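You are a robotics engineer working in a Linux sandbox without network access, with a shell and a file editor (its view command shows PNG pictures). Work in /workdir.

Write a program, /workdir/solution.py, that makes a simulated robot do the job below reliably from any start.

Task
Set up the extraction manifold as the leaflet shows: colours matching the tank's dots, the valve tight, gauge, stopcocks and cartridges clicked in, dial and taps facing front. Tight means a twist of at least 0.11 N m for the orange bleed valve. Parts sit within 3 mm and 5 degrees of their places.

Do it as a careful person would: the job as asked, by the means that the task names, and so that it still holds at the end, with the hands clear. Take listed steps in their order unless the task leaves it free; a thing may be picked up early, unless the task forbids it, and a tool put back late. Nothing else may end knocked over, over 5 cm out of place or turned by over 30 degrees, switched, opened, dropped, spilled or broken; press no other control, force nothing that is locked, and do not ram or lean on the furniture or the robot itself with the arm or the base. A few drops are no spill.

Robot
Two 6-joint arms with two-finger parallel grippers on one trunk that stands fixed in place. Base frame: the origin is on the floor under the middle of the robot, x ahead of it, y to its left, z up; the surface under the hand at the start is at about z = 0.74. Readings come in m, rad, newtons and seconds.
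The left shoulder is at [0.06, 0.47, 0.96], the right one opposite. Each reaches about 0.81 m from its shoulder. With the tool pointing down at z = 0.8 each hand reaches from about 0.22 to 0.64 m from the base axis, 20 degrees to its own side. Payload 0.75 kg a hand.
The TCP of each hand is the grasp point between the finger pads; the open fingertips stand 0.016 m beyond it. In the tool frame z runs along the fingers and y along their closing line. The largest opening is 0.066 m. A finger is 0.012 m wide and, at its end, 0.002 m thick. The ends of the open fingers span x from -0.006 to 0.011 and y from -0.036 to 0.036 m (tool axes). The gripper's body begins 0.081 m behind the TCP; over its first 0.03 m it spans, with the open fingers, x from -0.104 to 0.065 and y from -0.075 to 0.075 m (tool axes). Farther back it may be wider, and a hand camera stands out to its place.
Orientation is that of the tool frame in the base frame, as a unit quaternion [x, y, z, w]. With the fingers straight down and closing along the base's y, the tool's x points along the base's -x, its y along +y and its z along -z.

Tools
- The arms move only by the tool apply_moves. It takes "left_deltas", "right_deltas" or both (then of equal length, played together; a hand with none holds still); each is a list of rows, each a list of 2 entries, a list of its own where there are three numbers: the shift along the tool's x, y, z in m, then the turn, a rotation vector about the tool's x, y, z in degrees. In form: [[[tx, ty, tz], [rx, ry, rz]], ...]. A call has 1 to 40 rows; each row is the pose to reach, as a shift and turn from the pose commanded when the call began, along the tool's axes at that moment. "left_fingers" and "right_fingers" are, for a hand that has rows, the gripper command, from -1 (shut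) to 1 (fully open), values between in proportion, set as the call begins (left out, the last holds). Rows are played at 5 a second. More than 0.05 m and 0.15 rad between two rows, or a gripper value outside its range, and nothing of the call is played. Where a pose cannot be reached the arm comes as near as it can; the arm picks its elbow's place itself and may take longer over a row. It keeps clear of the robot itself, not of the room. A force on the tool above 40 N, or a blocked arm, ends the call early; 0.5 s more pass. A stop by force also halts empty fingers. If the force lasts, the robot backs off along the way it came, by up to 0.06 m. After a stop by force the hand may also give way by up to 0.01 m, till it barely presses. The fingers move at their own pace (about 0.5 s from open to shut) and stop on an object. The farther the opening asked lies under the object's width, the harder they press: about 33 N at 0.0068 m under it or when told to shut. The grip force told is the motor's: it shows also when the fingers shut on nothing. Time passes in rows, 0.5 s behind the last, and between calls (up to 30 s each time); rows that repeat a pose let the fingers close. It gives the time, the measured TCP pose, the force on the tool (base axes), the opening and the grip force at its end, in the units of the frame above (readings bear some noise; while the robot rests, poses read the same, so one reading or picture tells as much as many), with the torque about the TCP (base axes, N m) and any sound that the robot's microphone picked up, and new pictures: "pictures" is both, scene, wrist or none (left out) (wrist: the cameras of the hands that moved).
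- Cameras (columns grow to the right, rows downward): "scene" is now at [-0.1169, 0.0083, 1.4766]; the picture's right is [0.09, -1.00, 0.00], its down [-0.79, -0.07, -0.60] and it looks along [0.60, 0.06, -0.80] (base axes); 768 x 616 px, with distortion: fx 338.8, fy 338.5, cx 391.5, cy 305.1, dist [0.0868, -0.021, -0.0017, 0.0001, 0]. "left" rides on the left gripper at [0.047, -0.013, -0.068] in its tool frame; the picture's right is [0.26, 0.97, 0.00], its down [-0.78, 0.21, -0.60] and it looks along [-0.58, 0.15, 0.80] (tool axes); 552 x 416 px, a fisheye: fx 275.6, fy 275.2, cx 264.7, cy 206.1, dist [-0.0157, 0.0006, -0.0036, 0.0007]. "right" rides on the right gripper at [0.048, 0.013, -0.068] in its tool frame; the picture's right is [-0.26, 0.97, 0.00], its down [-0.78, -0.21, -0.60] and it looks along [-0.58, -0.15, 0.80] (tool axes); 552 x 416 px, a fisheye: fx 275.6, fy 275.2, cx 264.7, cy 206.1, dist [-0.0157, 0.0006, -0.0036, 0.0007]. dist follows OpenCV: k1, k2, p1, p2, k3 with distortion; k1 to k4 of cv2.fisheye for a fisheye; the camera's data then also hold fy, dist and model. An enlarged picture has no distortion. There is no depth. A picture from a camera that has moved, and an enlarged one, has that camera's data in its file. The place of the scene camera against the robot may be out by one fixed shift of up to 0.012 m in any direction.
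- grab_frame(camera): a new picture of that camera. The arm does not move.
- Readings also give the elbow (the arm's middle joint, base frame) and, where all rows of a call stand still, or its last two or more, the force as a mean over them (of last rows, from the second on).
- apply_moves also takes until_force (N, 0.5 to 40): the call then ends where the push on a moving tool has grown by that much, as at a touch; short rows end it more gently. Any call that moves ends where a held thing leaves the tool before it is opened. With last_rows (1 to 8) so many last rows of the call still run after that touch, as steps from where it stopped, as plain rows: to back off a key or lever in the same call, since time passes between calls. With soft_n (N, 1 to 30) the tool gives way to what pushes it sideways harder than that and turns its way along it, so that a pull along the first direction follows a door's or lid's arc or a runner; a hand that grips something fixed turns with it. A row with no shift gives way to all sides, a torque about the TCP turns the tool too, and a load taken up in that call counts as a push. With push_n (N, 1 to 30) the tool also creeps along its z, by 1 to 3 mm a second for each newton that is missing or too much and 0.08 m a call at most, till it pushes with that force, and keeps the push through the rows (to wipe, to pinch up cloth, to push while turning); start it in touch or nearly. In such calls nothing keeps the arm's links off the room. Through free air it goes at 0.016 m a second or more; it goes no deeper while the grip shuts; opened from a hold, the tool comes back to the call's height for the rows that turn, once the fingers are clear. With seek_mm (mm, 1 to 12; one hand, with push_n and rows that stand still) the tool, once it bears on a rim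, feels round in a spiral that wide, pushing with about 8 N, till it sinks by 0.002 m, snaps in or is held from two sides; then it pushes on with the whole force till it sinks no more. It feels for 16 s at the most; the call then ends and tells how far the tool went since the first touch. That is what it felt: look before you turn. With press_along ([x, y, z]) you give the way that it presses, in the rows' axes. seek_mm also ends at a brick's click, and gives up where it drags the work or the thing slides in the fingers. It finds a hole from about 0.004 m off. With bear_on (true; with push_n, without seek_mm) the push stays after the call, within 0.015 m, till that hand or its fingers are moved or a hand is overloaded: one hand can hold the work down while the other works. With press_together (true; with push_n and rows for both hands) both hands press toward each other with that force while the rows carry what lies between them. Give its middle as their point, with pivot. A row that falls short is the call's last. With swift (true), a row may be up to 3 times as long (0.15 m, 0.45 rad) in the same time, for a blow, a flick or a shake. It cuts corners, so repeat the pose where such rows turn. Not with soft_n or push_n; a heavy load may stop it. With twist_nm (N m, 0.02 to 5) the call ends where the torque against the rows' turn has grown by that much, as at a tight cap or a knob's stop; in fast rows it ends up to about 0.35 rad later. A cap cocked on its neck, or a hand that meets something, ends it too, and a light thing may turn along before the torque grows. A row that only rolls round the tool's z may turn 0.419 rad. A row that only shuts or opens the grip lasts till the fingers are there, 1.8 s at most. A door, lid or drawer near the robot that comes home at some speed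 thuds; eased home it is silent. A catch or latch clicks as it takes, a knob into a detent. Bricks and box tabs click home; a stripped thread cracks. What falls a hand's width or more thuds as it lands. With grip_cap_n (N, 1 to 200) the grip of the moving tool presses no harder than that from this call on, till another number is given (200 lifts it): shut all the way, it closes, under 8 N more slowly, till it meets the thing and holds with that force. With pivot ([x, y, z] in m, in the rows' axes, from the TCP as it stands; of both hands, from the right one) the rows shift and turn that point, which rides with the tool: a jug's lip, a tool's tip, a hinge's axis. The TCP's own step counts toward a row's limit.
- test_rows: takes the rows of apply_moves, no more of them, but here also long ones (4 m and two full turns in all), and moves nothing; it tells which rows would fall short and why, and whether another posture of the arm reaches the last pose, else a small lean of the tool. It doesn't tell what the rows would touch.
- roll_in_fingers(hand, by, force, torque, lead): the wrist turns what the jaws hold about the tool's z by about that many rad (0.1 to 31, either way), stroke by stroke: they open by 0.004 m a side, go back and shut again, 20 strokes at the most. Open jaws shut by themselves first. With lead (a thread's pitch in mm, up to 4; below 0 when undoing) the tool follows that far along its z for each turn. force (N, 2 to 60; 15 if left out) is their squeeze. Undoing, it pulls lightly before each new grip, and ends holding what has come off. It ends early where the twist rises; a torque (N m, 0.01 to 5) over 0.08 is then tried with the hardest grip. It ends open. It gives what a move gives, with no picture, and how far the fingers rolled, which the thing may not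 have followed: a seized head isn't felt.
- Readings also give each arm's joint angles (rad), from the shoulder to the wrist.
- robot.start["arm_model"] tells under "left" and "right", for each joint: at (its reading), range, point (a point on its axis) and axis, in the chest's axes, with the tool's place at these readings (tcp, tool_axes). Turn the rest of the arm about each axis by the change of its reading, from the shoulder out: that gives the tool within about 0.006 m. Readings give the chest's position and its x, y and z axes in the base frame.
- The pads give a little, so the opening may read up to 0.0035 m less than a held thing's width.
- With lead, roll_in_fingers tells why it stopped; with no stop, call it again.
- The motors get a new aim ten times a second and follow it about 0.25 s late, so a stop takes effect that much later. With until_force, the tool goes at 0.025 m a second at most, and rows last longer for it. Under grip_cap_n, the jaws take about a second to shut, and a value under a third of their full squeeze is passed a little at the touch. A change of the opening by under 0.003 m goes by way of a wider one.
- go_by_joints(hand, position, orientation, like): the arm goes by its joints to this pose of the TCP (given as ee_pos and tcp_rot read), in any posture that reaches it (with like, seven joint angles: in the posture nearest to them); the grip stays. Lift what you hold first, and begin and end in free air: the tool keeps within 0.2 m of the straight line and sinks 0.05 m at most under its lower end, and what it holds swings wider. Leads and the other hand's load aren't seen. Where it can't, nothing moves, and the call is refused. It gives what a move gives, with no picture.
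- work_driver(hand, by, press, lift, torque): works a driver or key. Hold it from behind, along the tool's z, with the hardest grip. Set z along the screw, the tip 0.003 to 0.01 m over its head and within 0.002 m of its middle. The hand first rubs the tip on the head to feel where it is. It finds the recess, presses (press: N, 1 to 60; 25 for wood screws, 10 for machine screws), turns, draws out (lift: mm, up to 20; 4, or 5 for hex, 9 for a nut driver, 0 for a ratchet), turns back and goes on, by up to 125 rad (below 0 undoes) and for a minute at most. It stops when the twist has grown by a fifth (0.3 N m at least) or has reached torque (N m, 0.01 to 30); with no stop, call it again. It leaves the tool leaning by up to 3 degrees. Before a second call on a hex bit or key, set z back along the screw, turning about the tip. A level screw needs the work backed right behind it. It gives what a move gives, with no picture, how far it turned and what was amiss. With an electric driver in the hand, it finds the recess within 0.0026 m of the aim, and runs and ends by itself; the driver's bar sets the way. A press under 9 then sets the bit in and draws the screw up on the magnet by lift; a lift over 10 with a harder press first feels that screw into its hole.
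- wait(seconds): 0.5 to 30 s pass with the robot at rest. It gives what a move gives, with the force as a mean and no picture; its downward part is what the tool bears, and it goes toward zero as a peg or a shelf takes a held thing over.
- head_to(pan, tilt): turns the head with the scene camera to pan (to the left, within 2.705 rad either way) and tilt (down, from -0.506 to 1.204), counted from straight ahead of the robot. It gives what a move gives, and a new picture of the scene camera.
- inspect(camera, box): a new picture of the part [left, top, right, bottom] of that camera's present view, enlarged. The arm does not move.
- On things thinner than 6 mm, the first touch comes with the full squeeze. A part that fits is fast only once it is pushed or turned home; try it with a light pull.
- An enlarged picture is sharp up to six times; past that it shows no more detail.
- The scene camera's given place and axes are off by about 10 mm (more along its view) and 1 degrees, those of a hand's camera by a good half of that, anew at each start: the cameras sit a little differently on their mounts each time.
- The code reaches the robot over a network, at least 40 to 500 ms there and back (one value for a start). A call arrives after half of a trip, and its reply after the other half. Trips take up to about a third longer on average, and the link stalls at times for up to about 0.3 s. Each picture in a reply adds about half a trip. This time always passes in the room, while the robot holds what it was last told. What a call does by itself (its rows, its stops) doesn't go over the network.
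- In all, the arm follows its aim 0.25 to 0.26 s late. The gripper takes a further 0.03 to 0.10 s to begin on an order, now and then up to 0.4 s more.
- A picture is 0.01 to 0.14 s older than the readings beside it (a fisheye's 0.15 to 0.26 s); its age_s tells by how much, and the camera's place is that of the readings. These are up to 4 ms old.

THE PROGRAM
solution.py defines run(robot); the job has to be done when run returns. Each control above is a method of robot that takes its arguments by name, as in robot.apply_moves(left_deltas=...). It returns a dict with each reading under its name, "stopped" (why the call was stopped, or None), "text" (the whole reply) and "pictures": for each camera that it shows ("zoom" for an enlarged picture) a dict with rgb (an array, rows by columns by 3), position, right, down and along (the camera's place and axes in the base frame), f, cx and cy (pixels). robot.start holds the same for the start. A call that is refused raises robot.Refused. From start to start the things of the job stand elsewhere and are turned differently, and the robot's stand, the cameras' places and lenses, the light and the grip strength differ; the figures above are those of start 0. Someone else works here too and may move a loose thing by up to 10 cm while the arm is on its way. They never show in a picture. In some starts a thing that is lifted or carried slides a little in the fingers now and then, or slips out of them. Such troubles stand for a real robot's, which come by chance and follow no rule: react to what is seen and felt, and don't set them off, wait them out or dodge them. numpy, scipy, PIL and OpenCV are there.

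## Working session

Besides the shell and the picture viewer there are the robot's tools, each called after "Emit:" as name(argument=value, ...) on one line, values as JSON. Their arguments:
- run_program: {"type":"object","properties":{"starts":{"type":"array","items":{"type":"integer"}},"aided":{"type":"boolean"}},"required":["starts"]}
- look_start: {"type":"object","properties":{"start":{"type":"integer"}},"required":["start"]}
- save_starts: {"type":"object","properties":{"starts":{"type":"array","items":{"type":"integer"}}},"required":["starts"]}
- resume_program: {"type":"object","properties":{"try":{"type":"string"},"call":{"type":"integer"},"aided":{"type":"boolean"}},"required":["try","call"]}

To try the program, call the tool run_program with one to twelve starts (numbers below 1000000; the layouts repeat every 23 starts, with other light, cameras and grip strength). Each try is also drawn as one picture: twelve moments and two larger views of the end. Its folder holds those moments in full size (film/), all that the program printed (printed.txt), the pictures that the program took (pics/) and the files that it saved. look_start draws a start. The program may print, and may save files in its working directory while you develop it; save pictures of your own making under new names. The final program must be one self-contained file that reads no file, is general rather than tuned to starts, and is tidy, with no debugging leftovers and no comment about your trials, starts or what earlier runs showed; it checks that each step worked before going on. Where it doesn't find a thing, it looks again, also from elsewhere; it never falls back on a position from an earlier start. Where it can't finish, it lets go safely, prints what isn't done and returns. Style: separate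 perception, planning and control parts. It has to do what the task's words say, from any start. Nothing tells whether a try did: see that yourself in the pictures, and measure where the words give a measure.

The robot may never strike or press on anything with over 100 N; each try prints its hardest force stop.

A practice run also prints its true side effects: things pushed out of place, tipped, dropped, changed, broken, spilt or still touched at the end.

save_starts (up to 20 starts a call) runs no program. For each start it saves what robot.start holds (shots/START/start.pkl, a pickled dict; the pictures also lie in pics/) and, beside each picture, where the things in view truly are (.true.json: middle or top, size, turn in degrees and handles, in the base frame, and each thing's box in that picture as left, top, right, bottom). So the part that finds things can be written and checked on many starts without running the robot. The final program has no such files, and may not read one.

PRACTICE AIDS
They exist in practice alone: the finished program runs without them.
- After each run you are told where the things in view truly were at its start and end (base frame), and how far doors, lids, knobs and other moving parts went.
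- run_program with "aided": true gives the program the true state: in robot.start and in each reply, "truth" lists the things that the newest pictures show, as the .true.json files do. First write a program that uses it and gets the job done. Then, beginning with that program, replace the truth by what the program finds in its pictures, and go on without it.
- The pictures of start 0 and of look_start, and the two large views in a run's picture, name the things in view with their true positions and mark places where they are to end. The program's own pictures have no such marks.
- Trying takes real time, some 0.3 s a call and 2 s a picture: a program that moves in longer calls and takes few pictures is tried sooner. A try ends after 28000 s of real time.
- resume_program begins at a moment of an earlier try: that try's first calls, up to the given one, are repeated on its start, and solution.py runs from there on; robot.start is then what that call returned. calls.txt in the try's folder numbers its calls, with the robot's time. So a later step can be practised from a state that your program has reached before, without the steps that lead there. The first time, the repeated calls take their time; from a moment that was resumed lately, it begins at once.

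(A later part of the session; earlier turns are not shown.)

```bash
cd /workdir && cat dev/src/i_job.py
```

```text
class Mover:
    """Takes the hands from place to place. While one works, the other waits at its side."""

    def __init__(self, link, planner):
        self.planner, self.world, self.parked = planner, planner.world, set()
        self.hands = {side: Hand(link, arm) for side, arm in self.world.arms.items()}

    def go(self, side, T, **options):
        """Take a hand to a pose. False where there is no free way."""
        hand = self.hands[side]
        path = self.planner.way(side, hand.angles_for(T))
        if path:
            self.parked.discard(side)
            hand.follow(path, **options)
        return bool(path)

    def park(self, *sides):
        for side in sides:
            places = (pose([0.27, 0.42 * SIDES[side], z], leaning(0, 0.15)) for z in (1.03, 1.1))
            if side not in self.parked and not any(self.go(side, T) for T in places):
                raise Mishap('no free way to the side was found')
            self.parked.add(side)

    def travel(self, side, T, **options):
        """Take a hand to a pose, if need be by way of its side, once the other is out of the way."""
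        self.park(*(other for other in SIDES if other != side))
        if not self.go(side, T, **options):
            self.park(side)
            if not self.go(side, T, **options):
                raise Mishap('no free way was found')

    def peer(self, side, point, distance, heading, lean):
        """Bring a hand's camera to look at a point, leaning more if need be. False where it cannot."""
        arm = self.world.arms[side]
        for more in (0, 0.15, 0.3, 0.45):
            R = leaning(heading, lean + more)
            T = pose(point - R @ (arm.camera.local[:3, 3] + unit([-0.12, 0, 1]) * distance), R)
            goal = arm.angles_for(T)
            if arm.chain.room(goal) > 0.08 and self.planner.gap(side, T) > 15 * MM and self.planner.way(side, goal):
                self.travel(side, T)
                return True
        return False

    def get_clear(self, side):
        """From wherever a mishap left it, take a hand up and away."""
        hand, load = self.hands[side], self.world.load(side)
        if load and hand.arm.width < 1.5 * MM:
            self.world.lose(load)
        if self.world.load(side):
            hand.shift(EZ * float(np.clip(self.world.tank.world[2, 3] + 0.15 - load.points()[:, 2].min(), 0, load.kind.rise)))
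        else:
            hand.grip(min(hand.arm.width + 8 * MM, WIDEST), grip_cap_n=200)
            hand.shift(-hand.arm.tool.world[:3, 2] * 35 * MM)
        hand.shift(EZ * 30 * MM)


class Scout:
    """Gets to know the room and the robot's own errors, and seeks what is lost."""

    def __init__(self, link, mover):
        self.link, self.mover, self.world, self.finder = link, mover, mover.world, Finder(mover.world)

    def prepare(self):
        world, eyes = self.world, self.world.eyes
        self.mover.park(*SIDES)
        picture = self.link.call('head_to', pan=0.0, tilt=0.88)['pictures']['scene']
        world.put(world.camera, camera_pose(picture), spread((9, 9, 18), 0.7))
        eyes.balances['scene'] = eyes.zoom('scene', Finder.FIELD).balance([world.table])
        self.finder.chart_table()
        self.finder.survey()
        for side, hand in self.mover.hands.items():
            eyes.balances[side] = eyes.zoom(side, Finder.FIELD * [1, 0.25, 1] + EY * 0.3 * SIDES[side]).balance(world.scenery())
            for opening in (16 * MM, WIDEST):
                hand.grip(opening)
                world.study_fingers(side)
        if not world.tank.found:
            self.search(world.tank)
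        for side in SIDES:
            self.calibrate(side)
        self.mover.park(*SIDES)
        self.finder.chart_table()
        world.back.state, world.back.parent, world.back.found = world.back.world, None, True
        self.finder.survey()
        for part in world.parts.values():
            if part.bulky and not part.found:
                with contextlib.suppress(Mishap):
                    self.search(part)

    def calibrate(self, side):
        """Look at known things from several postures, so that the arm's offsets come out."""
        world, s = self.world, SIDES[side]
        own = [world.mat, *world.of_kind('rack'), *world.of_kind('lid')] if s > 0 else [world.tray]
        own = [thing for thing in own if thing.found]
        near = min(own, key=lambda thing: norm(thing.middle() - world.arms[side].chain.shoulder), default=world.tank)
        for target, offset, distance, heading, lean in ((world.tank, (0, s * 0.05, 0.09), 0.25, -0.6, 0.6),
                                                        (world.tank, (0, s * 0.1, 0.09), 0.22, -1.3, 0.5),
                                                        (near, (0, 0, 0.06), 0.25, 0.2, 0.3)):
            if self.mover.peer(side, target.world[:3, 3] + offset, distance, s * heading, lean):
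                upright = [part for part in world.parts.values() if part.found and part is not target and part.world[2, 2] > 0.9]
                cases = [{}, {world.arms[side].joints: np.eye(6) * (1.5 * DEG) ** 2}]
                world.study([target], [side], cases=cases, besides=upright * (target is near), least=0.45)

    def search(self, thing):
        """Look for a lost thing with the hands' cameras: where it was last, then all over the table."""
        world = self.world
        spots = [np.array([x, y, TABLE_TOP + 0.03]) for x in (0.36, 0.5, 0.64) for y in (-0.42, -0.21, 0, 0.21, 0.42)]
        for spot in sorted(spots, key=lambda spot: norm(spot - thing.world[:3, 3])):
            side = 'left' if spot[1] > 0 else 'right'
            outward = spot - world.arms[side].chain.shoulder
            if self.mover.peer(side, spot, 0.32, math.atan2(outward[1], outward[0]), 0.1):
                self.finder.find_lost(side, spot + 0.13 * np.array([[-1, -1, 0], [-1, 1, 0], [1, -1, 0], [1, 1, 0]]))
            if thing.found:
                return
        raise Mishap('it is not found')


class Fitter:
    """What the hands do with a part. Each step raises a Mishap where it does not work."""

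    HOVER, WATCH, ASKEW = 3.5 * MM, 14 * MM, 3 * DEG
    KNOB_OPENING, PITCH, THREAD = 34 * MM, 1 * MM, 4 * MM
    LIGHT_GRIP, FIRM_GRIP, TIGHT, WELL_TIGHT = 18, 23, 0.11, 0.19

    def __init__(self, mover, finder):
        self.mover, self.world, self.planner, self.hands, self.finder = mover, mover.world, mover.planner, mover.hands, finder
        self.attempt = None

    def approach(self, part, leg):
        """Bring the hand over a part and look at it. False where it lies otherwise than was planned for."""
        world, hand, planned = self.world, self.hands[leg.side], part.world @ leg.grasp
        self.attempt = leg.side, planned
        watch = shifted(planned, leg.taking.back + EZ * 20 * MM)
        if hand.chain.room(hand.arm.angles_for(watch)) < 0.02:
            watch = shifted(planned, leg.taking.back)
        self.mover.travel(leg.side, watch, **hand.fingers(leg.taking.opening))
        near = [thing for thing in (world.tank, world.tray)
                if thing.found and Obstacles([thing]).gaps(part.points()).min() < 15 * MM]
        cases = [{part: part.slid(0.3, 1)}, {part: part.slid(0.3 if part.parent else 5, 10)}]
        trusted, least = part.sure or part.world[2, 2] > 0.9, 0.45 if part.sure or part.bulky else 0.55
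        seen = trusted and world.study([part], [leg.side], cases=cases, besides=near + world.riders(part), least=least)
        if not (seen or world.stuck(part)):
            view = not part.bulky and world.eyes.zoom(leg.side, part.points(), 30 * MM)
            if not (view and self.finder.pin(part, view, apply(part.world, part.shape.heart(part.paint)))):
                world.lose(part)
                raise Mishap('it is not seen where it was')
        first, part.sure = not part.sure, True
        step, cost = step_between(planned, part.world @ leg.grasp), leg.taking.cost
        leg.taking = self.planner.leaving(leg.side, part, part.world @ leg.grasp, part.world, leg.width)
        as_planned = norm(step[:3]) < 6 * MM and norm(step[3:]) < 0.12 and leg.taking and leg.taking.cost < cost + 1
        return as_planned and not (first and self.in_seat(part))

    def grasp(self, part, leg):
        hand = self.hands[leg.side]
        if abs(hand.arm.width - leg.taking.opening) > 2 * MM:
            hand.grip(leg.taking.opening)
        hand.arrive(part.world @ leg.grasp, leg.taking.back)
        hand.grip(0, grip_cap_n=200)
        if abs(hand.arm.width + PAD_GIVE - leg.width) > 2.5 * MM:
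            part.sure = False
            raise Mishap('the fingers did not shut on it')
        self.world.belief.attach(part, hand.arm.tool)

    def take(self, part, leg):
        """Grasp a part and lift it. False where it then sits otherwise in the fingers than was planned for."""
        self.grasp(part, leg)
        if part.fast:
            raise Mishap('it has clicked in where it stood')
        lift = part.kind.rise if self.world.misfit(part)[0] < 20 * MM else 0
        self.hands[leg.side].shift(EZ * max(lift, Planner.LIFT))
        self.look_in_hand(part, [leg.side], (1, 4, 9))
        slip = step_between(leg.grasp, inv(part.local))
        return norm(slip[:3]) < 4 * MM and norm(slip[3:]) < 7 * DEG

    def look_in_hand(self, part, cameras, slips, carrier=None, mouth=None):
        """See how the part sits in the fingers, after one of these slips, and where its carrier is if one is given."""
        targets = [part, carrier] if carrier else [part]
        cases = [{part: part.slipped(slip)} for slip in slips]
        if carrier:
            cases = [{**case, carrier: carrier.slid(0.3, 0.1)} for case in cases]
            cases.append({part: part.slipped(1), carrier: carrier.slid(6, 2)})
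        aim = part.points() if mouth is None else np.vstack([part.points(), mouth])
        part.sure = self.world.study(targets, cameras, aim, cases, least=0.4 if mouth is None else 0.33)
        if not part.sure:
            raise Mishap('it is not seen in the fingers, or its seat is not')

    def bring(self, part, leg):
        """Carry the part until it hovers exactly over its spot. Gives the tool's pose for each height over that."""
        hand, carrier, drop = self.hands[leg.side], leg.spot.carrier, leg.spot.drop
        spot = Frame(inv(carrier.world) @ leg.spot.place, carrier) if carrier else Frame(leg.spot.place)
        depth, rise = (part.kind.depth, part.kind.rise) if carrier else (0, 30 * MM)

        def tool_at(height):
            short = part.kind.creep * ramp(height, 0.8 * depth, 0.3 * depth) if carrier else 0
            return shifted(spot.world, EZ * height - EX * short) @ inv(part.local)

        def look():
            mouth = apply(spot.world, [[0, 0, depth], [0, 0, depth - 8 * MM]])
            self.look_in_hand(part, [leg.side, 'scene'] if carrier else [leg.side], (0.2, 1.5, 4, 9), carrier, mouth)
            if norm(step_between(hand.arm.tool.world, tool_at(0))[3:]) > 20 * DEG:
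                raise Mishap('it has turned in the fingers')

        self.attempt = leg.side, tool_at(0)
        self.mover.travel(leg.side, tool_at(rise))
        if rise > depth + self.WATCH + 20 * MM:
            hand.follow(hand.line(tool_at(depth + self.WATCH + 10 * MM)))
        hand.arrive(tool_at(depth + self.WATCH), EZ * 10 * MM)
        look()
        leaving = self.planner.leaving(leg.side, part, tool_at(drop), shifted(spot.world, EZ * drop), leg.width)
        if not leaving or leaving.cost > 6:
            raise Mishap('there is no room for the hand as it holds the part')
        for attempt in range(5):
            hand.arrive(tool_at(depth + self.HOVER), EZ * 10 * MM)
            if attempt == 0 and carrier:
                look()
            if not carrier or norm((inv(spot.world) @ part.world)[:2, 3]) < 0.5 * MM:
                break
        return tool_at

    @staticmethod
    def lower(hand, tool_at, drop=0.0):
        """Let the part down until it bears lightly, or has only its drop to go. Gives how far short of that it stays."""
        def height():
            return hand.arm.tool.world[2, 3] - tool_at(drop)[2, 3]

        aim, step = height(), 8 * MM
        while aim > (0 if drop else -5 * MM) and height() - aim < (3.5 if aim >= 0 else 1.5) * MM:
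            aim, step = max(aim - step, 0) if aim > 0 else aim - 1.7 * MM, 14 * MM
            hand.stroke(hand.angles_for(tool_at(drop + aim)), free=False)
        return height()

    @staticmethod
    def click(hand, part, tool_at, aims):
        """Push a part until it snaps in: by small strokes to these heights (mm), which are gentlest, and then by feel."""
        for aim in () if part.fast else aims:
            hand.stroke(hand.angles_for(tool_at(aim * MM)), free=False)
            if part.fast or hand.arm.tool.world[2, 3] - tool_at(0)[2, 3] > 5.5 * MM:
                break
        for force in (9, 14):
            if not part.fast:
                hand.press(force, seek_mm=2.5)
        if not part.fast:
            raise Mishap('it did not click')

    def enter(self, hand, part, tool_at):
        """Put a stem into a port that does not click. If it bears on the rim, feel for the hole."""
        inside = part.kind.depth - 3.5 * MM
        if self.lower(hand, tool_at) > inside:
            hand.arrive(tool_at(part.kind.depth + self.HOVER), EZ * 10 * MM)
            hand.press(8, seek_mm=2.5)
        if hand.arm.tool.world[2, 3] - tool_at(0)[2, 3] > inside:
            raise Mishap('it did not go down')

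    def place(self, part, leg):
        hand, spot = self.hands[leg.side], leg.spot
        tool_at = self.bring(part, leg)
        if spot.final and part.kind.clicks:
            self.click(hand, part, tool_at, (2.5, 0, -1.5, -3, -5) if part.kind.name == 'cartridge' else ())
        elif spot.carrier and part.kind.name in ('valve', 'stopcock'):
            self.enter(hand, part, tool_at)
        else:
            leeway = min(4 * MM, 0.4 * (part.kind.depth - spot.drop)) if spot.carrier else 10 * MM
            if self.lower(hand, tool_at, spot.drop) > leeway:
                raise Mishap('it did not go down')
        self.let_go(part, spot.carrier, max(hand.arm.tool.world[2, 3] - tool_at(0)[2, 3], 0) if spot.drop else 0)

    def let_go(self, part, carrier, fall=0.0):
        """Open the fingers, draw back, and see how the part stands after it has slid down so far."""
        world, side = self.world, self.world.holder(part)
        hand, width = self.hands[side], world.arms[side].width + PAD_GIVE
        world.belief.attach(part, None)
        access = self.planner.leaving(side, part, hand.arm.tool.world, part.world, width)
        access = access or Access(width + 6 * MM, -hand.arm.tool.world[:3, 2] * Planner.BACK, 0)
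        hand.grip(access.opening)
        part.state = shifted(part.state, -EZ * fall)
        hand.shift(access.back)
        cases = [{part: part.moved(part.world, shift, turn)} for shift, turn in ((1, (2, 2, 5)), (4, (8, 8, 15)))]
        if carrier:
            cases = [{**case, carrier: carrier.slid(0.7, 0.3)} for case in cases]
        besides = world.riders(part) + ([carrier] if carrier else [])
        if not (world.study([part], [side, 'scene'], cases=cases, besides=besides) or world.stuck(part)):
            world.lose(part)
            raise Mishap('it did not stay where it was put')

    def in_seat(self, part):
        """Whether the part is in its seat, though it may be turned there, or not be home."""
        aside, above, tilt, _ = self.world.misfit(part)
        if self.world.stuck(part):
            return aside < 10 * MM
        return aside < 2.2 * MM and abs(above) < (7 if part.name == 'valve' else 3) * MM and tilt < 4.5 * DEG

    def faces_front(self, part):
        """Whether a dial or a tap is turned well enough. The more it has been twisted, the less is asked."""
        return abs(self.world.misfit(part)[3]) < self.ASKEW + min(part.twists, 4) * 0.3 * DEG

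    def press_home(self, part, leg):
        """Turn a part that stands in its seat as the leg says, and click it in. It may lag the fingers as it did last time."""
        world, hand = self.world, self.hands[leg.side]
        before, turn = world.misfit(part)[3], step_between(part.world, leg.spot.place)[5]
        turn = 0.0 if self.faces_front(part) else turn + np.sign(turn) * part.lag
        self.grasp(part, leg)
        if turn:
            turns = np.linspace(0, turn, math.ceil(abs(turn) / (8 * DEG)) + 1)[1:]
            angles = hand.angles_for(np.array([part.world @ pose(rotation=rot_z(some)) @ inv(part.local) for some in turns]))
            hand.follow(angles)
            hand.stroke(angles[-1], free=False)
            part.twists += 1
        faced = hand.arm.tool.world
        try:
            self.click(hand, part, lambda height: shifted(faced, EZ * height), (-1.5, -3))
        except Mishap:
            world.blame_mate(part)
            raise
        self.let_go(part, leg.spot.carrier)
        part.lag = float(np.clip(0.7 * np.sign(turn) * wrap(before + turn - world.misfit(part)[3]), 0, 8 * DEG))

    def tighten(self, valve):
        """Turn the valve down stroke by stroke. The grip is light, so that it slips soon after the valve is tight.

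        Two idle strokes, and those while it still runs freely, tell how much of the twist is the arm's own friction. The
        strokes drag the tank a little, so there is a look after every few, and the next ones draw it back.
        """
        world, idle, torques, self.attempt = self.world, [], [], None
        side, arc = self.planner.swing(valve, self.KNOB_OPENING)
        if side is None or len(arc) < 6:
            raise Mishap('there is no room to turn it')
        hand, sink = self.hands[side], (len(arc) - 2) * 5 / 360 * self.PITCH

        def look():
            sunk = valve.moved(valve.world, (0.3, 0.3, 2), 1)
            cases = [{world.tank: world.tank.slid(shift, shift / 3), valve: sunk} for shift in (1, 6)]
            if not world.study([valve, world.tank], [side, 'scene'], valve.points(), cases):
                world.lose(valve)
                raise Mishap('it is not seen in its port')
            return world.misfit(valve)[1]

        def sweep(origin, pull):
            tools = origin @ arc[1::2]
            tools[:, :3, 3] += np.linspace(0, pull, len(tools))
            reply = hand.follow(hand.angles_for(tools), rest=3)
            along = hand.arm.tool.world[:3, 2]
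            return reply[f'{side}_wrist_torque'] @ along / along[2]

        def turn(origin, pull):
            hand.grip(0, grip_cap_n=self.FIRM_GRIP if slipping() else self.LIGHT_GRIP)
            if abs(hand.arm.width + PAD_GIVE - valve.kind.widths[0]) > 3 * MM:
                raise Mishap('the fingers did not shut on it')
            torques.append(sweep(origin, pull))
            hand.grip(self.KNOB_OPENING, grip_cap_n=200)

        def twists(count):
            return np.array(torques[-count:]) - np.median(idle + torques[:max(int((thread - 1.5 * MM) / sink), 0)])

        def beyond():
            return (len(torques) * sink - thread) / self.PITCH

        def slipping():
            return beyond() > 0.15 and len(torques) > 2 and twists(3).min() > self.TIGHT

        def done():
            return (slipping() and twists(3).mean() > self.WELL_TIGHT) or beyond() > 2.5

        world.belief.attach(valve, world.tank)
        self.mover.travel(side, shifted(pose(valve.world[:3, 3]) @ arc[0], EZ * 30 * MM), **hand.fingers(self.KNOB_OPENING))
        left = look()
        thread = self.THREAD if left > 1.2 * MM else self.PITCH / 2
        home = Frame(inv(world.camera.world) @ world.seat(valve), world.camera)
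        while not done():
            pull = np.clip((home.world - world.seat(valve))[:3, 3] * [1, 1, 0] / 4, -1.5 * MM, 1.5 * MM)
            for k in range(4):
                origin = pose(world.seat(valve)[:3, 3] + EZ * (max(thread - len(torques) * sink, 0) - MM))
                if k == 0:
                    hand.arrive(origin @ arc[0], EZ * 30 * MM)
                else:
                    hand.follow(hand.angles_for(origin @ arc[-3:1:-2]))
                    hand.stroke(hand.angles_for(origin @ arc[0]))
                if len(idle) < 2:
                    idle.append(sweep(origin, pull))
                else:
                    turn(origin, pull)
                if done():
                    break
            hand.shift(EZ * 30 * MM)
            left = look()
        valve.fast = left < 1.5 * MM and max(np.median(twists(3)), np.median(twists(7))) > self.TIGHT
        if not valve.fast:
            raise Mishap('it did not get tight')

    def put_away(self, part):
        """Set a held part down gently on the free table, and leave it there."""
        side, T = self.world.holder(part), self.planner.aside(part)
        if T is None:
            raise Mishap('no place to set it down was found')
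        self.mover.travel(side, shifted(T, EZ * 35 * MM))
        self.lower(self.hands[side], lambda height: shifted(T, EZ * height))
        self.world.lose(part)
        self.mover.get_clear(side)
        self.mover.park(side)


# ======================================================================================
# The job
# ======================================================================================


class Job:
    """Fits the parts in the leaflet's order. Each step is chosen by the part's state, so that a mishap is made good."""

    ORDER = ('valve', 'gauge', 'rack', 'tube', 'lid', 'stopcock', 'cartridge')
    MISHAPS, STEPS = 6, 30

    def __init__(self, robot):
        link = Link(robot)
        self.world = World(link)
        self.planner = Planner(self.world)
        self.mover = Mover(link, self.planner)
        self.scout = Scout(link, self.mover)
        self.fitter = Fitter(self.mover, self.scout.finder)

    def step(self, part):
        world, fitter = self.world, self.fitter
        if not part.found:
            return self.scout.search(part)
        held = world.holder(part)
        there = not held and part.sure and fitter.in_seat(part)
        if there and part.name == 'valve' and not part.fast:
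            return fitter.tighten(part)
        home = there and (part.fast or not part.kind.clicks)
        if home and fitter.faces_front(part):
            return world.accept(part)
        settled = not held and part.kind.clicks and fitter.in_seat(part)
        leg = self.planner.twist(part) if settled else self.planner.leg(part)
        if leg is None:
            raise Mishap('no way to grasp and place it was found')
        if held:
            fitter.place(part, leg)
        elif fitter.approach(part, leg):
            if settled:
                fitter.press_home(part, leg)
            elif fitter.take(part, leg):
                fitter.place(part, leg)
        return None

    def recover(self, part, mishaps):
        """After a mishap. A part that is still held is lifted for one more try; else the hands clear the view for a review."""
        world = self.world
        if self.fitter.attempt:
            part.shunned.append(self.fitter.attempt)
        self.fitter.attempt = None
        was_near = world.misfit(part)[0] < 20 * MM
        if world.holder(part) and world.stuck(part):
            self.fitter.let_go(part, world.carrier(part)[0])
        busy = [side for side in SIDES if side not in self.mover.parked]
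        for side in busy:
            self.mover.get_clear(side)
        if world.holder(part) and mishaps == 1:
            return
        self.mover.park(*busy)
        if world.holder(part) and mishaps > 2 and (not part.sure or self.planner.leg(part) is None):
            self.fitter.put_away(part)
        if was_near and not part.found:
            self.scout.finder.try_seat(part)
        self.scout.finder.review()

    def install(self, part):
        self.world.in_work, mishaps, upset = part, 0, False
        for _ in range(self.STEPS):
            try:
                if upset:
                    self.recover(part, mishaps)
                    upset = False
                if mishaps < self.MISHAPS:
                    self.step(part)
            except Mishap as mishap:
                print(f'{part.name}: {mishap}')
                mishaps, upset = mishaps + 1, True
            if part.seated or mishaps >= self.MISHAPS + 3 * upset:
                break
        part.failures = 0 if part.seated else part.failures + 1
        if not part.seated:
            self.withdraw()

    def withdraw(self):
        """Put down what is held, and take the hands to their sides."""
        for side, _ in itertools.product(SIDES, range(5)):
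            try:
                if self.world.load(side):
                    self.fitter.put_away(self.world.load(side))
                self.mover.park(side)
            except Mishap as mishap:
                print(f'{side} hand: {mishap}')

    def complete(self, parts, failures):
        """Install the parts that are not seated, and any that come loose meanwhile, unless they have failed so often."""
        for part in parts * 4:
            if not part.seated and part.failures < failures:
                self.install(part)

    def work(self):
        self.scout.prepare()
        begun = []
        for name in self.ORDER:
            for part in self.planner.order(self.world.of_kind(name)):
                begun.insert(0, part)
                self.complete(begun, 1)
            self.complete(begun, 2)
            if not all(part.seated for part in begun):
                return
        self.mover.park(*SIDES)
        self.scout.finder.check_lid()
        self.complete(begun, 2)

    def run(self):
        try:
            self.work()
        except (Mishap, np.linalg.LinAlgError) as mishap:
            print(f'Stopped: {mishap}')
        self.withdraw()
        undone = [part.name for part in self.world.parts.values() if not part.seated]
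        print('Not done: ' + ', '.join(undone) if undone else 'The manifold is set up.')


def run(robot):
    Job(robot).run()
```

```bash
cd /workdir && cat dev/src/g_plan.py dev/src/h_hand.py
```

```text
# ======================================================================================
# Planning
# ======================================================================================


class Obstacles:
    """Things as they stand at one moment."""

    NEAR = 20 * MM

    def __init__(self, things):
        self.things = []
        for thing in things:
            corners = apply(thing.world, thing.shape.hull)
            self.things.append((thing.shape, inv(thing.world), corners.min(0) - self.NEAR, corners.max(0) + self.NEAR))

    def gaps(self, points):
        """How far each point is from the nearest thing, counted up to NEAR."""
        flat = points.reshape(-1, 3)
        gaps, least, most = np.full(len(flat), self.NEAR), flat.min(0), flat.max(0)
        for shape, back, low, high in self.things:
            if (least < high).all() and (most > low).all():
                near = np.flatnonzero(((flat > low) & (flat < high)).all(1))
                if len(near):
                    gaps[near] = np.minimum(gaps[near], shape.distance(apply(back, flat[near])))
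        return gaps.reshape(points.shape[:-1])


class Probes:
    """Points all over a hand, and how much room each should have."""

    def __init__(self, arm):
        fingers = []
        for finger in arm.fingers:
            fine, coarse = finger.shape.skin(4 * MM), finger.shape.skin(12 * MM)
            fingers.append(np.vstack([fine[fine[:, 2] > -22 * MM], coarse[coarse[:, 2] <= -22 * MM]]))
        palm = arm.tool.shape.skin(18 * MM)
        self.shut = np.vstack(fingers + [palm])
        self.sides = np.repeat([-1, 1, 0], [len(points) for points in fingers + [palm]])
        self.margins = np.minimum(0.5 * MM + 0.055 * (FINGERTIP[2] - self.shut[:, 2]), 9 * MM)
        self.corners = np.vstack([self.shut[self.shut[:, 2] > 15 * MM][::4], arm.tool.shape.hull])

    def at(self, opening):
        return self.shut + np.outer(self.sides, EY * opening / 2)


@dataclasses.dataclass
class Access:
    """How wide the fingers open at a part, and where the hand comes from or goes to."""
    opening: float
    back: np.ndarray
    cost: float


@dataclasses.dataclass
class Spot:
    """Where a part may be put, at what cost: into a carrier or (None) on the table. It is let go its drop above."""
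    place: np.ndarray
    cost: float
    carrier: Thing = None
    drop: float = 0.0
    final: bool = False


@dataclasses.dataclass
class Leg:
    """One hand takes a part to its seat, or sets it down on the way there. Last is the hand that is to seat it."""
    side: str
    grasp: np.ndarray
    width: float
    taking: Access
    spot: Spot
    last: str


class Planner:
    """Finds grasps, places to change the grasp or the hand, and ways there."""

    BACK, LIFT, GRAZE = 35 * MM, 40 * MM, 3.5 * MM
    ROOM = 0.05
    DETOUR, ASKEW = 2.5, 5.0

    def __init__(self, world):
        self.world = world
        self.probes = {side: Probes(arm) for side, arm in world.arms.items()}

    def lowest(self, side, tools):
        """The height of the hand's lowest point at each tool pose."""
        return (tools[:, 2, :3] @ self.probes[side].corners.T).min(1) + tools[:, 2, 3]

    def effort(self, side, part, tools, rises):
        """The cost of each tool pose for an arm, by its posture there and above; infinite where it is out of reach.

        A stretched arm takes its own friction for a great force and stops, the sooner the more it carries.
        """
        arm = self.world.arms[side]
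        above = tools.copy()
        above[:, 2, 3] += rises
        q, raised = arm.angles_for(tools), arm.angles_for(above)
        room = np.minimum(arm.chain.room(q), arm.chain.room(raised))
        stretch = ramp(np.minimum(q[:, 2], raised[:, 2]), *part.kind.elbow)
        lean = np.arccos(np.clip(-tools[:, 2, 2], -1, 1))
        cost = 0.7 * lean ** 2 + 1.5 * ramp(room, 0.35, 0) ** 2 + 4 * stretch ** 2 + 0.25 * q[:, 3] ** 2 + 0.04 * q[:, 5] ** 2
        return np.where((room > self.ROOM) & (stretch < 1) & (self.lowest(side, tools) > TABLE_TOP), cost, np.inf)

    def access(self, side, tool, width, obstacles, own, graze=0.0):
        """The best way for open fingers to come to a tool pose or leave it, or None. Own is the part between them.

        At a high cost they may lack as much of their room as graze says.
        """
        arm, probes, best = self.world.arms[side], self.probes[side], None
        ways = [-tool[:3, 2], unit(EZ - tool[:3, 2]), EZ]
        shut = (obstacles.gaps(apply(tool, probes.at(width))) - probes.margins).min()
        for gap, narrow in ((7 * MM, 0), (4 * MM, 0.25), (2.5 * MM, 0.6)):
            if shut <= -graze or (best and best.cost <= narrow):
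                break
            points = apply(tool, probes.at(width + 2 * gap))
            there = min(shut, (obstacles.gaps(points) - probes.margins).min())
            for k, way in enumerate(ways if there > -graze else []):
                if arm.chain.room(arm.angles_for(shifted(tool, way * self.BACK))) < self.ROOM:
                    continue
                swept = points + np.linspace(0.15, 1, 5)[:, None, None] * way * self.BACK
                spare = min(there, (obstacles.gaps(swept) - probes.margins).min())
                cost = narrow + 0.05 * k + float(ramp(spare, 4 * MM, 0)) ** 2 + 3 * max(-spare / MM, 0)
                if spare > -graze and (not best or cost < best.cost) and own.gaps(swept).min() > 1.5 * MM:
                    best = Access(width + 2 * gap, way * self.BACK, cost)
                    if spare == there:
                        break
        return best

    def leaving(self, side, part, tool, place, width):
        """The best way for the hand to leave a part at a place, or None."""
        own = Obstacles([Frame(place, shape=part.shape)])
        return self.access(side, tool, width, Obstacles(self.world.things(part)), own, self.GRAZE)

    def gap(self, side, tool):
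        """How near a hand would be to anything at a tool pose."""
        return Obstacles(self.world.things()).gaps(apply(tool, self.probes[side].at(self.world.arms[side].width))).min()

    def stations(self, part, attitudes, count=1):
        """Spots on the free table where the part can be set down."""
        world = self.world
        obstacles = Obstacles([t for t in world.things(part) if t is not world.table])
        spots = np.array([(x, y, TABLE_TOP) for x in np.arange(0.26, 0.52, 0.03) for y in np.arange(-0.2, 0.21, 0.04)])
        spots = spots[(world.inland(spots) > 55 * MM) & (spots[:, 0] < world.tank.world[0, 3] - 0.1)]
        found = []
        if part.bulky:
            if world.mat.found:
                spots = np.vstack([spots, world.mat.world[:3, 3]])
            skin = part.shape.skin(15 * MM)
            skin = skin[skin[:, 2] < 20 * MM] + EZ * 9 * MM
            for yaw in Kind.HEADINGS * DEG:
                points = spots[:, None] + skin @ rot_z(yaw).T
                free = (obstacles.gaps(points).min(1) > 8 * MM) & (world.inland(points).min(1) > -10 * MM)
                found += [Spot(pose(spot, rot_z(yaw)), self.DETOUR) for spot in spots[free]]
            return found
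        ring = np.array([rot_z(a) @ (r, 0, 5 * MM) for r in (0, 0.02, 0.045) for a in Kind.HEADINGS[::3] * DEG])
        chosen = []
        for spot in sorted(spots, key=lambda p: math.hypot(p[0] - 0.38, p[1])):
            if len(chosen) < count and obstacles.gaps(spot + ring).min() > 15 * MM and all(norm(spot - p) > 0.07 for p in chosen):
                chosen.append(spot)
        for spot, attitude, yaw in itertools.product(chosen, attitudes, Kind.HEADINGS * DEG):
            R = rot_z(yaw) @ attitude
            place = spot - (R @ part.shape.middle) * [1, 1, 0] - EZ * (part.shape.hull @ R[2]).min()
            found.append(Spot(pose(place, R), self.DETOUR + (0.5 if R[2, 2] < 0.9 else part.kind.wobble)))
        return found

    def sockets(self, part):
        """A stopcock hardly stands on the table, but it can wait loosely in the free port of another colour."""
        if part.kind.name != 'stopcock':
            return []
        obstacles, carrier = Obstacles(self.world.things(part)), self.world.carrier(part)[0]
        ports = [self.world.seat(other) for other in self.world.of_kind('stopcock') if other is not part]
        return [Spot(port @ pose(rotation=rot_z(yaw)), self.DETOUR, carrier)
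                for port in ports if obstacles.gaps(apply(port, [EZ * 20 * MM])) > 10 * MM for yaw in Kind.HEADINGS * DEG]

    def leg(self, part):
        """The first leg of the cheapest way of the part to its seat, or None. At a cost, a dial or a tap may get there askew."""
        kind, seat, carrier = part.kind, self.world.seat(part), self.world.carrier(part)[0]
        seats = [Spot(seat @ pose(rotation=rot_z(yaw)), 0, carrier, drop, True) for drop in kind.drops for yaw in kind.yaws]
        askew = [Spot(seat @ pose(rotation=rot_z(yaw)), self.ASKEW + abs(wrap(yaw)), carrier, 0, True)
                 for yaw in Kind.HEADINGS[1:] * DEG if len(kind.mistakes)]
        best, rests = self._search(part, seats), [R for R in kind.rests if R[2, 2] > -0.9]
        if part.world[2, 2] < -0.9:
            rests[1:] = [R @ rot_z(spin) for R in rests[1:] for spin in Kind.HEADINGS[::4] * DEG]
        for attitudes, count, fair in ((rests[:1], 1, self.DETOUR + 1.5), (rests, 1, 2 * self.DETOUR + 1.5), (rests, 3, np.inf)):
            if best is None or best[0] > fair:
                best = self._search(part, seats + askew + self.sockets(part) + self.stations(part, attitudes, count)) or best

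    def twist(self, part):
        """A leg that turns a part in its seat toward the front, as far as goes well with one grasp; or None."""
        world, found = self.world, []
        turn = -world.misfit(part)[3]
        for bite in np.unique(np.minimum(np.array([15, 30, 45, 65]) * DEG, abs(turn))):
            place = part.world @ pose(rotation=rot_z(np.sign(turn) * bite))
            cost, leg = self._search(part, [Spot(place, 0, world.carrier(part)[0], 0, True)]) or (0, None)
            if leg and np.ptp(world.arms[leg.side].angles_for(np.array([part.world, place]) @ leg.grasp), axis=0).max() < 1.4:
                found.append((cost - 4 * bite, leg))
        return min(found, key=lambda each: each[0], default=(0, None))[1]

    def _search(self, part, spots):
        """Spots and grasps form a graph. Room for the hand is only checked where the cheapest way needs it."""
        world, kind, sides, holder = self.world, part.kind, list(self.world.arms), self.world.holder(part)
        grasps, widths, prices = kind.grasps, kind.widths, kind.costs
        if holder:
            grasps, prices = np.r_[grasps, [inv(part.local)]], np.r_[prices, 0]
            widths = np.r_[widths, world.arms[holder].width + PAD_GIVE]
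        legs, spots = 1 if all(spot.final for spot in spots) else 4, [Spot(part.world, np.inf)] + spots
        places = np.array([shifted(spot.place, EZ * spot.drop) for spot in spots])
        goal, inside = np.array([(spot.final, spot.carrier is not None) for spot in spots]).T
        drops, toll = np.array([(spot.drop, spot.cost) for spot in spots]).T
        toll += drops / (10 * MM) + (drops / (20 * MM)) ** 2
        tools = (places[:, None] @ grasps).reshape(-1, 4, 4)
        keys = np.round(tools[:, :3].reshape(-1, 12) @ np.sqrt(np.arange(2, 14)), 7)
        _, first, index = np.unique(keys, return_index=True, return_inverse=True)
        rises = np.where(inside, kind.rise - drops, self.LIFT)[first // len(grasps)]
        tools = tools[first]
        costs = np.concatenate([self.effort(side, part, tools, rises) + self.dislike(part, side, tools) for side in sides])
        index = np.hstack([index.reshape(len(places), -1) + k * len(first) for k in range(len(sides))])
        blind = 3 * np.maximum(kind.lean_to_see - np.arctan2(-grasps[:, 2, 0], -grasps[:, 2, 2]), 0)
        extra = np.tile(prices / 2 + np.outer(inside, blind), len(sides))
        obstacles, checked = Obstacles(world.things(part)), {}
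        if holder:
            column = (sides.index(holder) + 1) * len(grasps) - 1
            extra[0], extra[0, column], costs[index[0, column]], checked[index[0, column]] = np.inf, 0, 0, None
        useful = np.isfinite(costs[index]).sum(0) > 1
        columns, index, extra = np.flatnonzero(useful), index[:, useful], extra[:, useful]
        while useful.any():
            table = costs[index] + extra
            left, steps = np.where(goal, 0, np.inf), []
            for _ in range(legs):
                onward = table + (left + toll)[:, None]
                steps.append(onward.argmin(0))
                total = table + onward.min(0)
                steps.append(total.argmin(1))
                left = np.where(goal, 0, total.min(1))
            if not np.isfinite(left[0]):
                return None
            way, place = [], 0
            while not goal[place]:
                column = steps.pop()[place]
                way += [(place, column), (steps[-1][column], column)]
                place = steps.pop()[column]
            new = [(place, column) for place, column in way if index[place, column] not in checked]
            for place, column in new:
                side, g = divmod(columns[column], len(grasps))
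                own = Obstacles([Frame(places[place], shape=part.shape)])
                graze = self.GRAZE * (place == 0 and part.world[2, 2] < 0.9)
                access = self.access(sides[side], places[place] @ grasps[g], widths[g], obstacles, own, graze)
                checked[index[place, column]] = access
                costs[index[place, column]] += access.cost if access else np.inf
            if not new:
                target, column = way[1]
                side, g = divmod(columns[column], len(grasps))
                last = sides[columns[way[-1][1]] // len(grasps)]
                return left[0], Leg(sides[side], grasps[g], widths[g], checked[index[0, column]], spots[target], last)
        return None

    @staticmethod
    def dislike(part, side, tools):
        """The cost of tool poses like those at which something went wrong with this part."""
        cost = np.zeros(len(tools))
        for T in (T for hand, T in part.shunned if hand == side):
            cost += 1.5 * np.exp(-(((tools - T) / [0.7, 0.7, 0.7, 0.02]) ** 2).sum((1, 2)))
        return cost

    def order(self, parts):
        """Parts of one kind, those first whose seats are farthest for the hand that fills them.

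        Yet sooner come the stopcocks that may need a free port on their way, and those that a jolt would topple.
        """
        def urgency(part):
            leg = part.found and self.leg(part)
            if not leg:
                return 0
            stretch = norm(self.world.seat(part)[:3, 3] - self.world.arms[leg.last].chain.shoulder)
            loose = part.world[2, 2] > 0.9 and not self.world.in_holder(part.world)
            return stretch + (part.kind.name == 'stopcock') * ((leg.spot.cost > 0) + 2 * loose)
        return sorted(parts, key=urgency, reverse=True) if len(parts) > 1 else parts

    def aside(self, part):
        """The tool pose that sets the held part down on the free table with the least effort and fall; or None."""
        side = self.world.holder(part)
        attitudes = [part.world[:3, :3]] + [leaning(0, lean) @ part.local[:3, :3] for lean in (-0.4, 0, 0.4, 0.8)]
        tools = np.array([spot.place @ inv(part.local) for spot in self.stations(part, attitudes, 3)]).reshape(-1, 4, 4)
        if not len(tools):
            return None
        falls = np.maximum(TABLE_TOP + 2 * MM - self.lowest(side, tools), 0)
        tools[:, 2, 3] += falls
        costs = self.effort(side, part, tools, self.LIFT) + falls / (3 * MM)
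        return tools[costs.argmin()] if np.isfinite(costs.min()) else None

    def swing(self, part, opening):
        """The best arc of tool poses, about the origin of a seated knob, for turning it clockwise; and the hand."""
        seat, obstacles, best = self.world.seat(part)[:3, 3], Obstacles(self.world.things(part)), (0, None, None)
        headings = np.arange(180, -180, -5) * DEG
        for (side, arm), lean in itertools.product(self.world.arms.items(), np.arange(0, 51, 10) * DEG):
            arc = np.array([pose(EZ * 25 * MM - R @ [1.5 * MM, 0, 11 * MM], R) for R in (leaning(h, lean) for h in headings)])
            tools, probes = pose(seat) @ arc, self.probes[side]
            q = arm.angles_for(tools)
            free = arm.chain.room(q) > 0.1
            for k in np.flatnonzero(free):
                free[k] = (obstacles.gaps(apply(tools[k], probes.at(opening))) - probes.margins).min() > 3 * MM
            first = 0
            for k in range(len(arc)):
                if not free[k] or not free[k - 1] or np.abs(q[k] - q[k - 1]).max() > 0.25:
                    first = k
                first = max(first, k - 24)
                worth = (k - first) * (1 - 0.75 * lean) * (1 - 0.6 * ramp(q[first:k + 1, 2].min(), 0.9, 0.55))
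                if worth > best[0]:
                    best = worth, side, arc[first:k + 1]
        return best[1:]

    def way(self, side, goal):
        """Joint angles that lead to the goal over all that is between: the arm is raised at both ends as needed."""
        arm, probes, load = self.world.arms[side], self.probes[side], self.world.load(side)
        other = next(a for a in self.world.arms.values() if a is not arm)
        obstacles = Obstacles(self.world.things(load) + other.body)
        points, margins = probes.at(arm.width)[::2], probes.margins[::2]
        if load:
            skin = apply(load.local, load.shape.skin((14 if load.bulky else 7) * MM))
            points, margins = np.vstack([points, skin]), np.r_[margins, np.full(len(skin), 2 * MM)]
        ends = [(obstacles.gaps(apply(arm.pose_at(q), points)) - margins).min() for q in (arm.angles, goal)]
        raised, best = np.array([0, -1, 0, 0, 0, 0]), None
        for up, down in sorted(itertools.product((0, 0.08, 0.17, 0.28, 0.42), repeat=2), key=sum):
            path = [arm.angles + up * raised] * (up > 0) + [goal + down * raised] * (down > 0) + [goal]
            if (arm.chain.room(np.array(path)) < 0).any():
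                continue
            poses = []
            for a, b in zip([arm.angles] + path, path):
                count = math.ceil(norm((b - a) * [0.6, 0.6, 0.4, 0.25, 0.25, 0.12]) / 0.015) + 1
                poses += [arm.pose_at(q) for q in np.linspace(a, b, count + 1)[1:]]
            poses = np.array(poses)
            spare = (obstacles.gaps(points @ poses[:, :3, :3].transpose(0, 2, 1) + poses[:, None, :3, 3]) - margins).min(1)
            wanted = np.full(len(poses), 9 * MM)
            for end, T in zip(ends, (arm.tool.world, poses[-1])):
                wanted = np.minimum(wanted, end - 2 * MM + 0.08 * np.linalg.norm(poses[:, :3, 3] - T[:3, 3], axis=1))
            short = (wanted - spare).max()
            if short <= 0:
                return path
            if best is None or short < best[0]:
                best = short, path, spare.min()
        return best[1] if best and best[2] > min(0, *ends) - 2 * MM else None


# ======================================================================================
# Control
# ======================================================================================


class Mishap(Exception):
    """A step did not work."""


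class Link:
    """Passes calls to the robot, and each reply to a listener. Its shots are the pictures that are still up to date."""

    def __init__(self, robot):
        self.robot, self.listener, self.moved, self.shots = robot, None, False, []

    def call(self, name, **arguments):
        try:
            reply = getattr(self.robot, name)(**arguments)
        except self.robot.Refused as refusal:
            raise Mishap(f'the robot refused: {refusal}') from None
        self.listener(reply)
        self.moved = name not in ('wait', 'inspect')
        self.shots = self.shots if name == 'inspect' else []
        return reply

    def picture(self, camera, box):
        """A picture is older than the readings, so the robot rests before it is taken."""
        if self.moved:
            self.call('wait', seconds=0.5)
        picture = self.call('inspect', camera=camera, box=box)['pictures']['zoom']
        self.shots.append((camera, max(box[2] - box[0], box[3] - box[1]), picture))
        return picture


class Hand:
    """Moves one arm.

    A joint follows its command only once that leads it by enough to overcome weight and friction. The lead is learnt,
    and a pose is met exactly by a last stroke in which every joint turns.
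    """

    ROW_SHIFT, ROW_TURN = 0.04, 0.13
    LEAST = np.array([6, 8, 9, 11, 12, 10]) * 1e-3
    SCATTER = spread(0.25, 0.13)
    UNSURE = np.diag(np.tile([1.0, 3.5, 2.5, 1.5, 2.0, 1.0], 2) * 1e-3) ** 2

    def __init__(self, link, arm):
        self.link, self.arm, self.side, self.chain = link, arm, arm.side, arm.chain
        self.command, self.exact = arm.angles.copy(), False
        self.learnt, self.doubt = np.zeros(12), self.UNSURE.copy()
        self.habit = np.ones(6)

    def lead(self, q, way):
        """By how much the commands must lead joints that arrive at these angles turning this way (-1, 0 or 1 each)."""
        points, _, tool = self.chain.links(q)
        lever = math.hypot(*(0.3 * points[2] + 0.5 * points[3] + 0.2 * tool[:3, 3] - points[1])[:2])
        weight = 1e-3 * np.array([0, -3 - 45 * lever, -7, 0, -1, 0]) + self.learnt[:6]
        friction = 1e-3 * np.array([2.6, 3 + 40 * lever, 8, 3.5, 4, 3]) + self.learnt[6:]
        return weight + way * friction

    def way_to(self, q):
        return np.sign(q - self.arm.angles) * (np.abs(q - self.arm.angles) > self.LEAST / 4)

    def stroke(self, q, free=True):
        """A short move to these joint readings. The lead is learnt from it if it is through free air."""
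        before, way = self.arm.angles, self.way_to(q)
        command = q + self.lead(q, way)
        T = self.chain.forward(command)
        reply = self.link.call('go_by_joints', hand=self.side, position=T[:3, 3].tolist(),
                               orientation=Rotation.from_matrix(T[:3, :3]).as_quat().tolist(),
                               like=np.insert(command, 2, 0.0).tolist())
        self.command, self.exact = command, True
        self.heed(reply)
        self.link.call('wait', seconds=0.5)
        turned = way * (self.arm.angles - before) > self.LEAST / 2
        if free and turned.any() and np.abs(q - self.arm.angles).max() < 0.04:
            slope = np.hstack([np.eye(6), np.diag(way)])[turned]
            back = np.linalg.inv(self.chain.jacobian(q))[turned]
            noise = back @ self.SCATTER @ back.T
            gain = self.doubt @ slope.T @ np.linalg.inv(slope @ self.doubt @ slope.T + noise)
            self.learnt += gain @ (q - self.arm.angles)[turned]
            self.doubt += 0.002 * self.UNSURE - gain @ slope @ self.doubt

    def run_up(self, goal, start):
        """The start, moved so that every joint turns well on the way to the goal, but the tool strays as little as can be."""
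        need = goal - start
        choices = [[np.sign(turn)] if abs(turn) > least else [-1, 1] for turn, least in zip(need, self.LEAST)]
        ways = np.array(list(itertools.product(*choices)))
        turns = ways * np.maximum(ways * need, 1.5 * self.LEAST)
        stray = np.linalg.norm((turns - need) @ self.chain.jacobian(goal)[:3].T, axis=1)
        best = np.argmin(stray + 0.7 * MM * (ways != self.habit).sum(1))
        self.habit = ways[best]
        return goal - turns[best]

    def angles_for(self, T):
        q = self.arm.angles_for(T)
        if np.min(self.chain.room(q)) < 0.005:
            raise Mishap('it is out of reach')
        return q

    def arrive(self, T, back):
        """Bring the tool exactly to a pose nearby, by a run-up that begins so far back."""
        goal = self.angles_for(T)
        self.stroke(self.run_up(goal, self.angles_for(shifted(T, back))))
        self.stroke(goal)

    def play(self, commands, **options):
        """One call through these joint commands."""
        origin = self.chain.forward(self.command)
        steps = [step_between(origin, self.chain.forward(q)) for q in commands]
        rows = [[step[:3].tolist(), (step[3:] / DEG).tolist()] for step in steps]
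        reply = self.link.call('apply_moves', **{f'{self.side}_deltas': rows}, **options)
        self.command = commands[-1].copy()
        self.heed(reply, 'push_n' in options)
        return reply

    def heed(self, reply, pressing=False):
        """After a stop the robot holds where it is. Only a pressing hand is meant to be stopped."""
        if reply['stopped'] or pressing:
            self.command, self.exact = self.arm.angles.copy(), False
            if not pressing:
                raise Mishap(reply['stopped'])

    def rows_through(self, aims, pace=1.0):
        """Joint commands, one for each row, that go through the aims."""
        commands = [self.command]
        for aim in aims:
            count = 1
            while True:
                rows = np.linspace(commands[-1], aim, count + 1)
                poses = [self.chain.forward(row) for row in rows]
                size = max(max(norm(s[:3]) / self.ROW_SHIFT, norm(s[3:]) / self.ROW_TURN)
                           for s in map(step_between, poses, poses[1:])) / pace
                if size <= 1:
                    break
                count = max(count + 1, math.ceil(count * size))
            commands += list(rows[1:])
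        return commands[1:]

    def follow(self, path, pace=1.0, rest=0, **options):
        """Take the joint readings through the path."""
        if not self.exact:
            self.stroke(self.arm.angles)
        aims, q = [], self.arm.angles
        for goal in path:
            way = np.sign(goal - q) * (np.abs(goal - q) > self.LEAST / 4)
            if not aims and np.abs(q + self.lead(q, way) - self.command).max() > 0.015:
                aims.append(q + self.lead(q, 0.7 * way))
            aims.append(goal + self.lead(goal, way))
            q = goal
        travel = min(1.0, norm(q - self.arm.angles) / 1.5)
        self.doubt = (1 - travel) * self.doubt + travel * self.UNSURE / 2
        commands = self.rows_through(aims, pace)
        commands += commands[-1:] * rest
        for k in range(0, len(commands), 30):
            reply = self.play(commands[k:k + 30], **options)
        return reply

    def line(self, T, spacing=12 * MM):
        """Joint angles along the straight way from the tool's pose to this one."""
        here = self.arm.tool.world
        step = step_between(here, T)
        count = max(1, math.ceil(max(norm(step[:3]) / spacing, norm(step[3:]) / 0.1)))
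        return self.angles_for(np.array([nudged(here, step * k / count) for k in range(1, count + 1)]))

    def shift(self, way, **options):
        """Move the tool in a straight line, as far of the way as it reaches."""
        for share in (1, 0.7, 0.4, 0.2):
            T = shifted(self.arm.tool.world, share * way)
            if self.chain.room(self.arm.angles_for(T)) > 0.01:
                return self.follow(self.line(T), **options)
        return None

    def press(self, force, **options):
        """Let the robot creep straight down until it presses with the force."""
        along = -self.arm.tool.world[2, :3]
        return self.play([self.command] * 3, push_n=force, press_along=along.tolist(), **options)

    def fingers(self, opening):
        return {f'{self.side}_fingers': float(np.clip(2 * opening / WIDEST - 1, -1, 1))}

    def grip(self, opening, **options):
        """Move the fingers, with the arm at ease so that it neither pushes nor springs."""
        command = self.arm.angles + self.lead(self.arm.angles, 0) if self.exact else self.command
        return self.play([command] * 3, **self.fingers(opening), **options)
```

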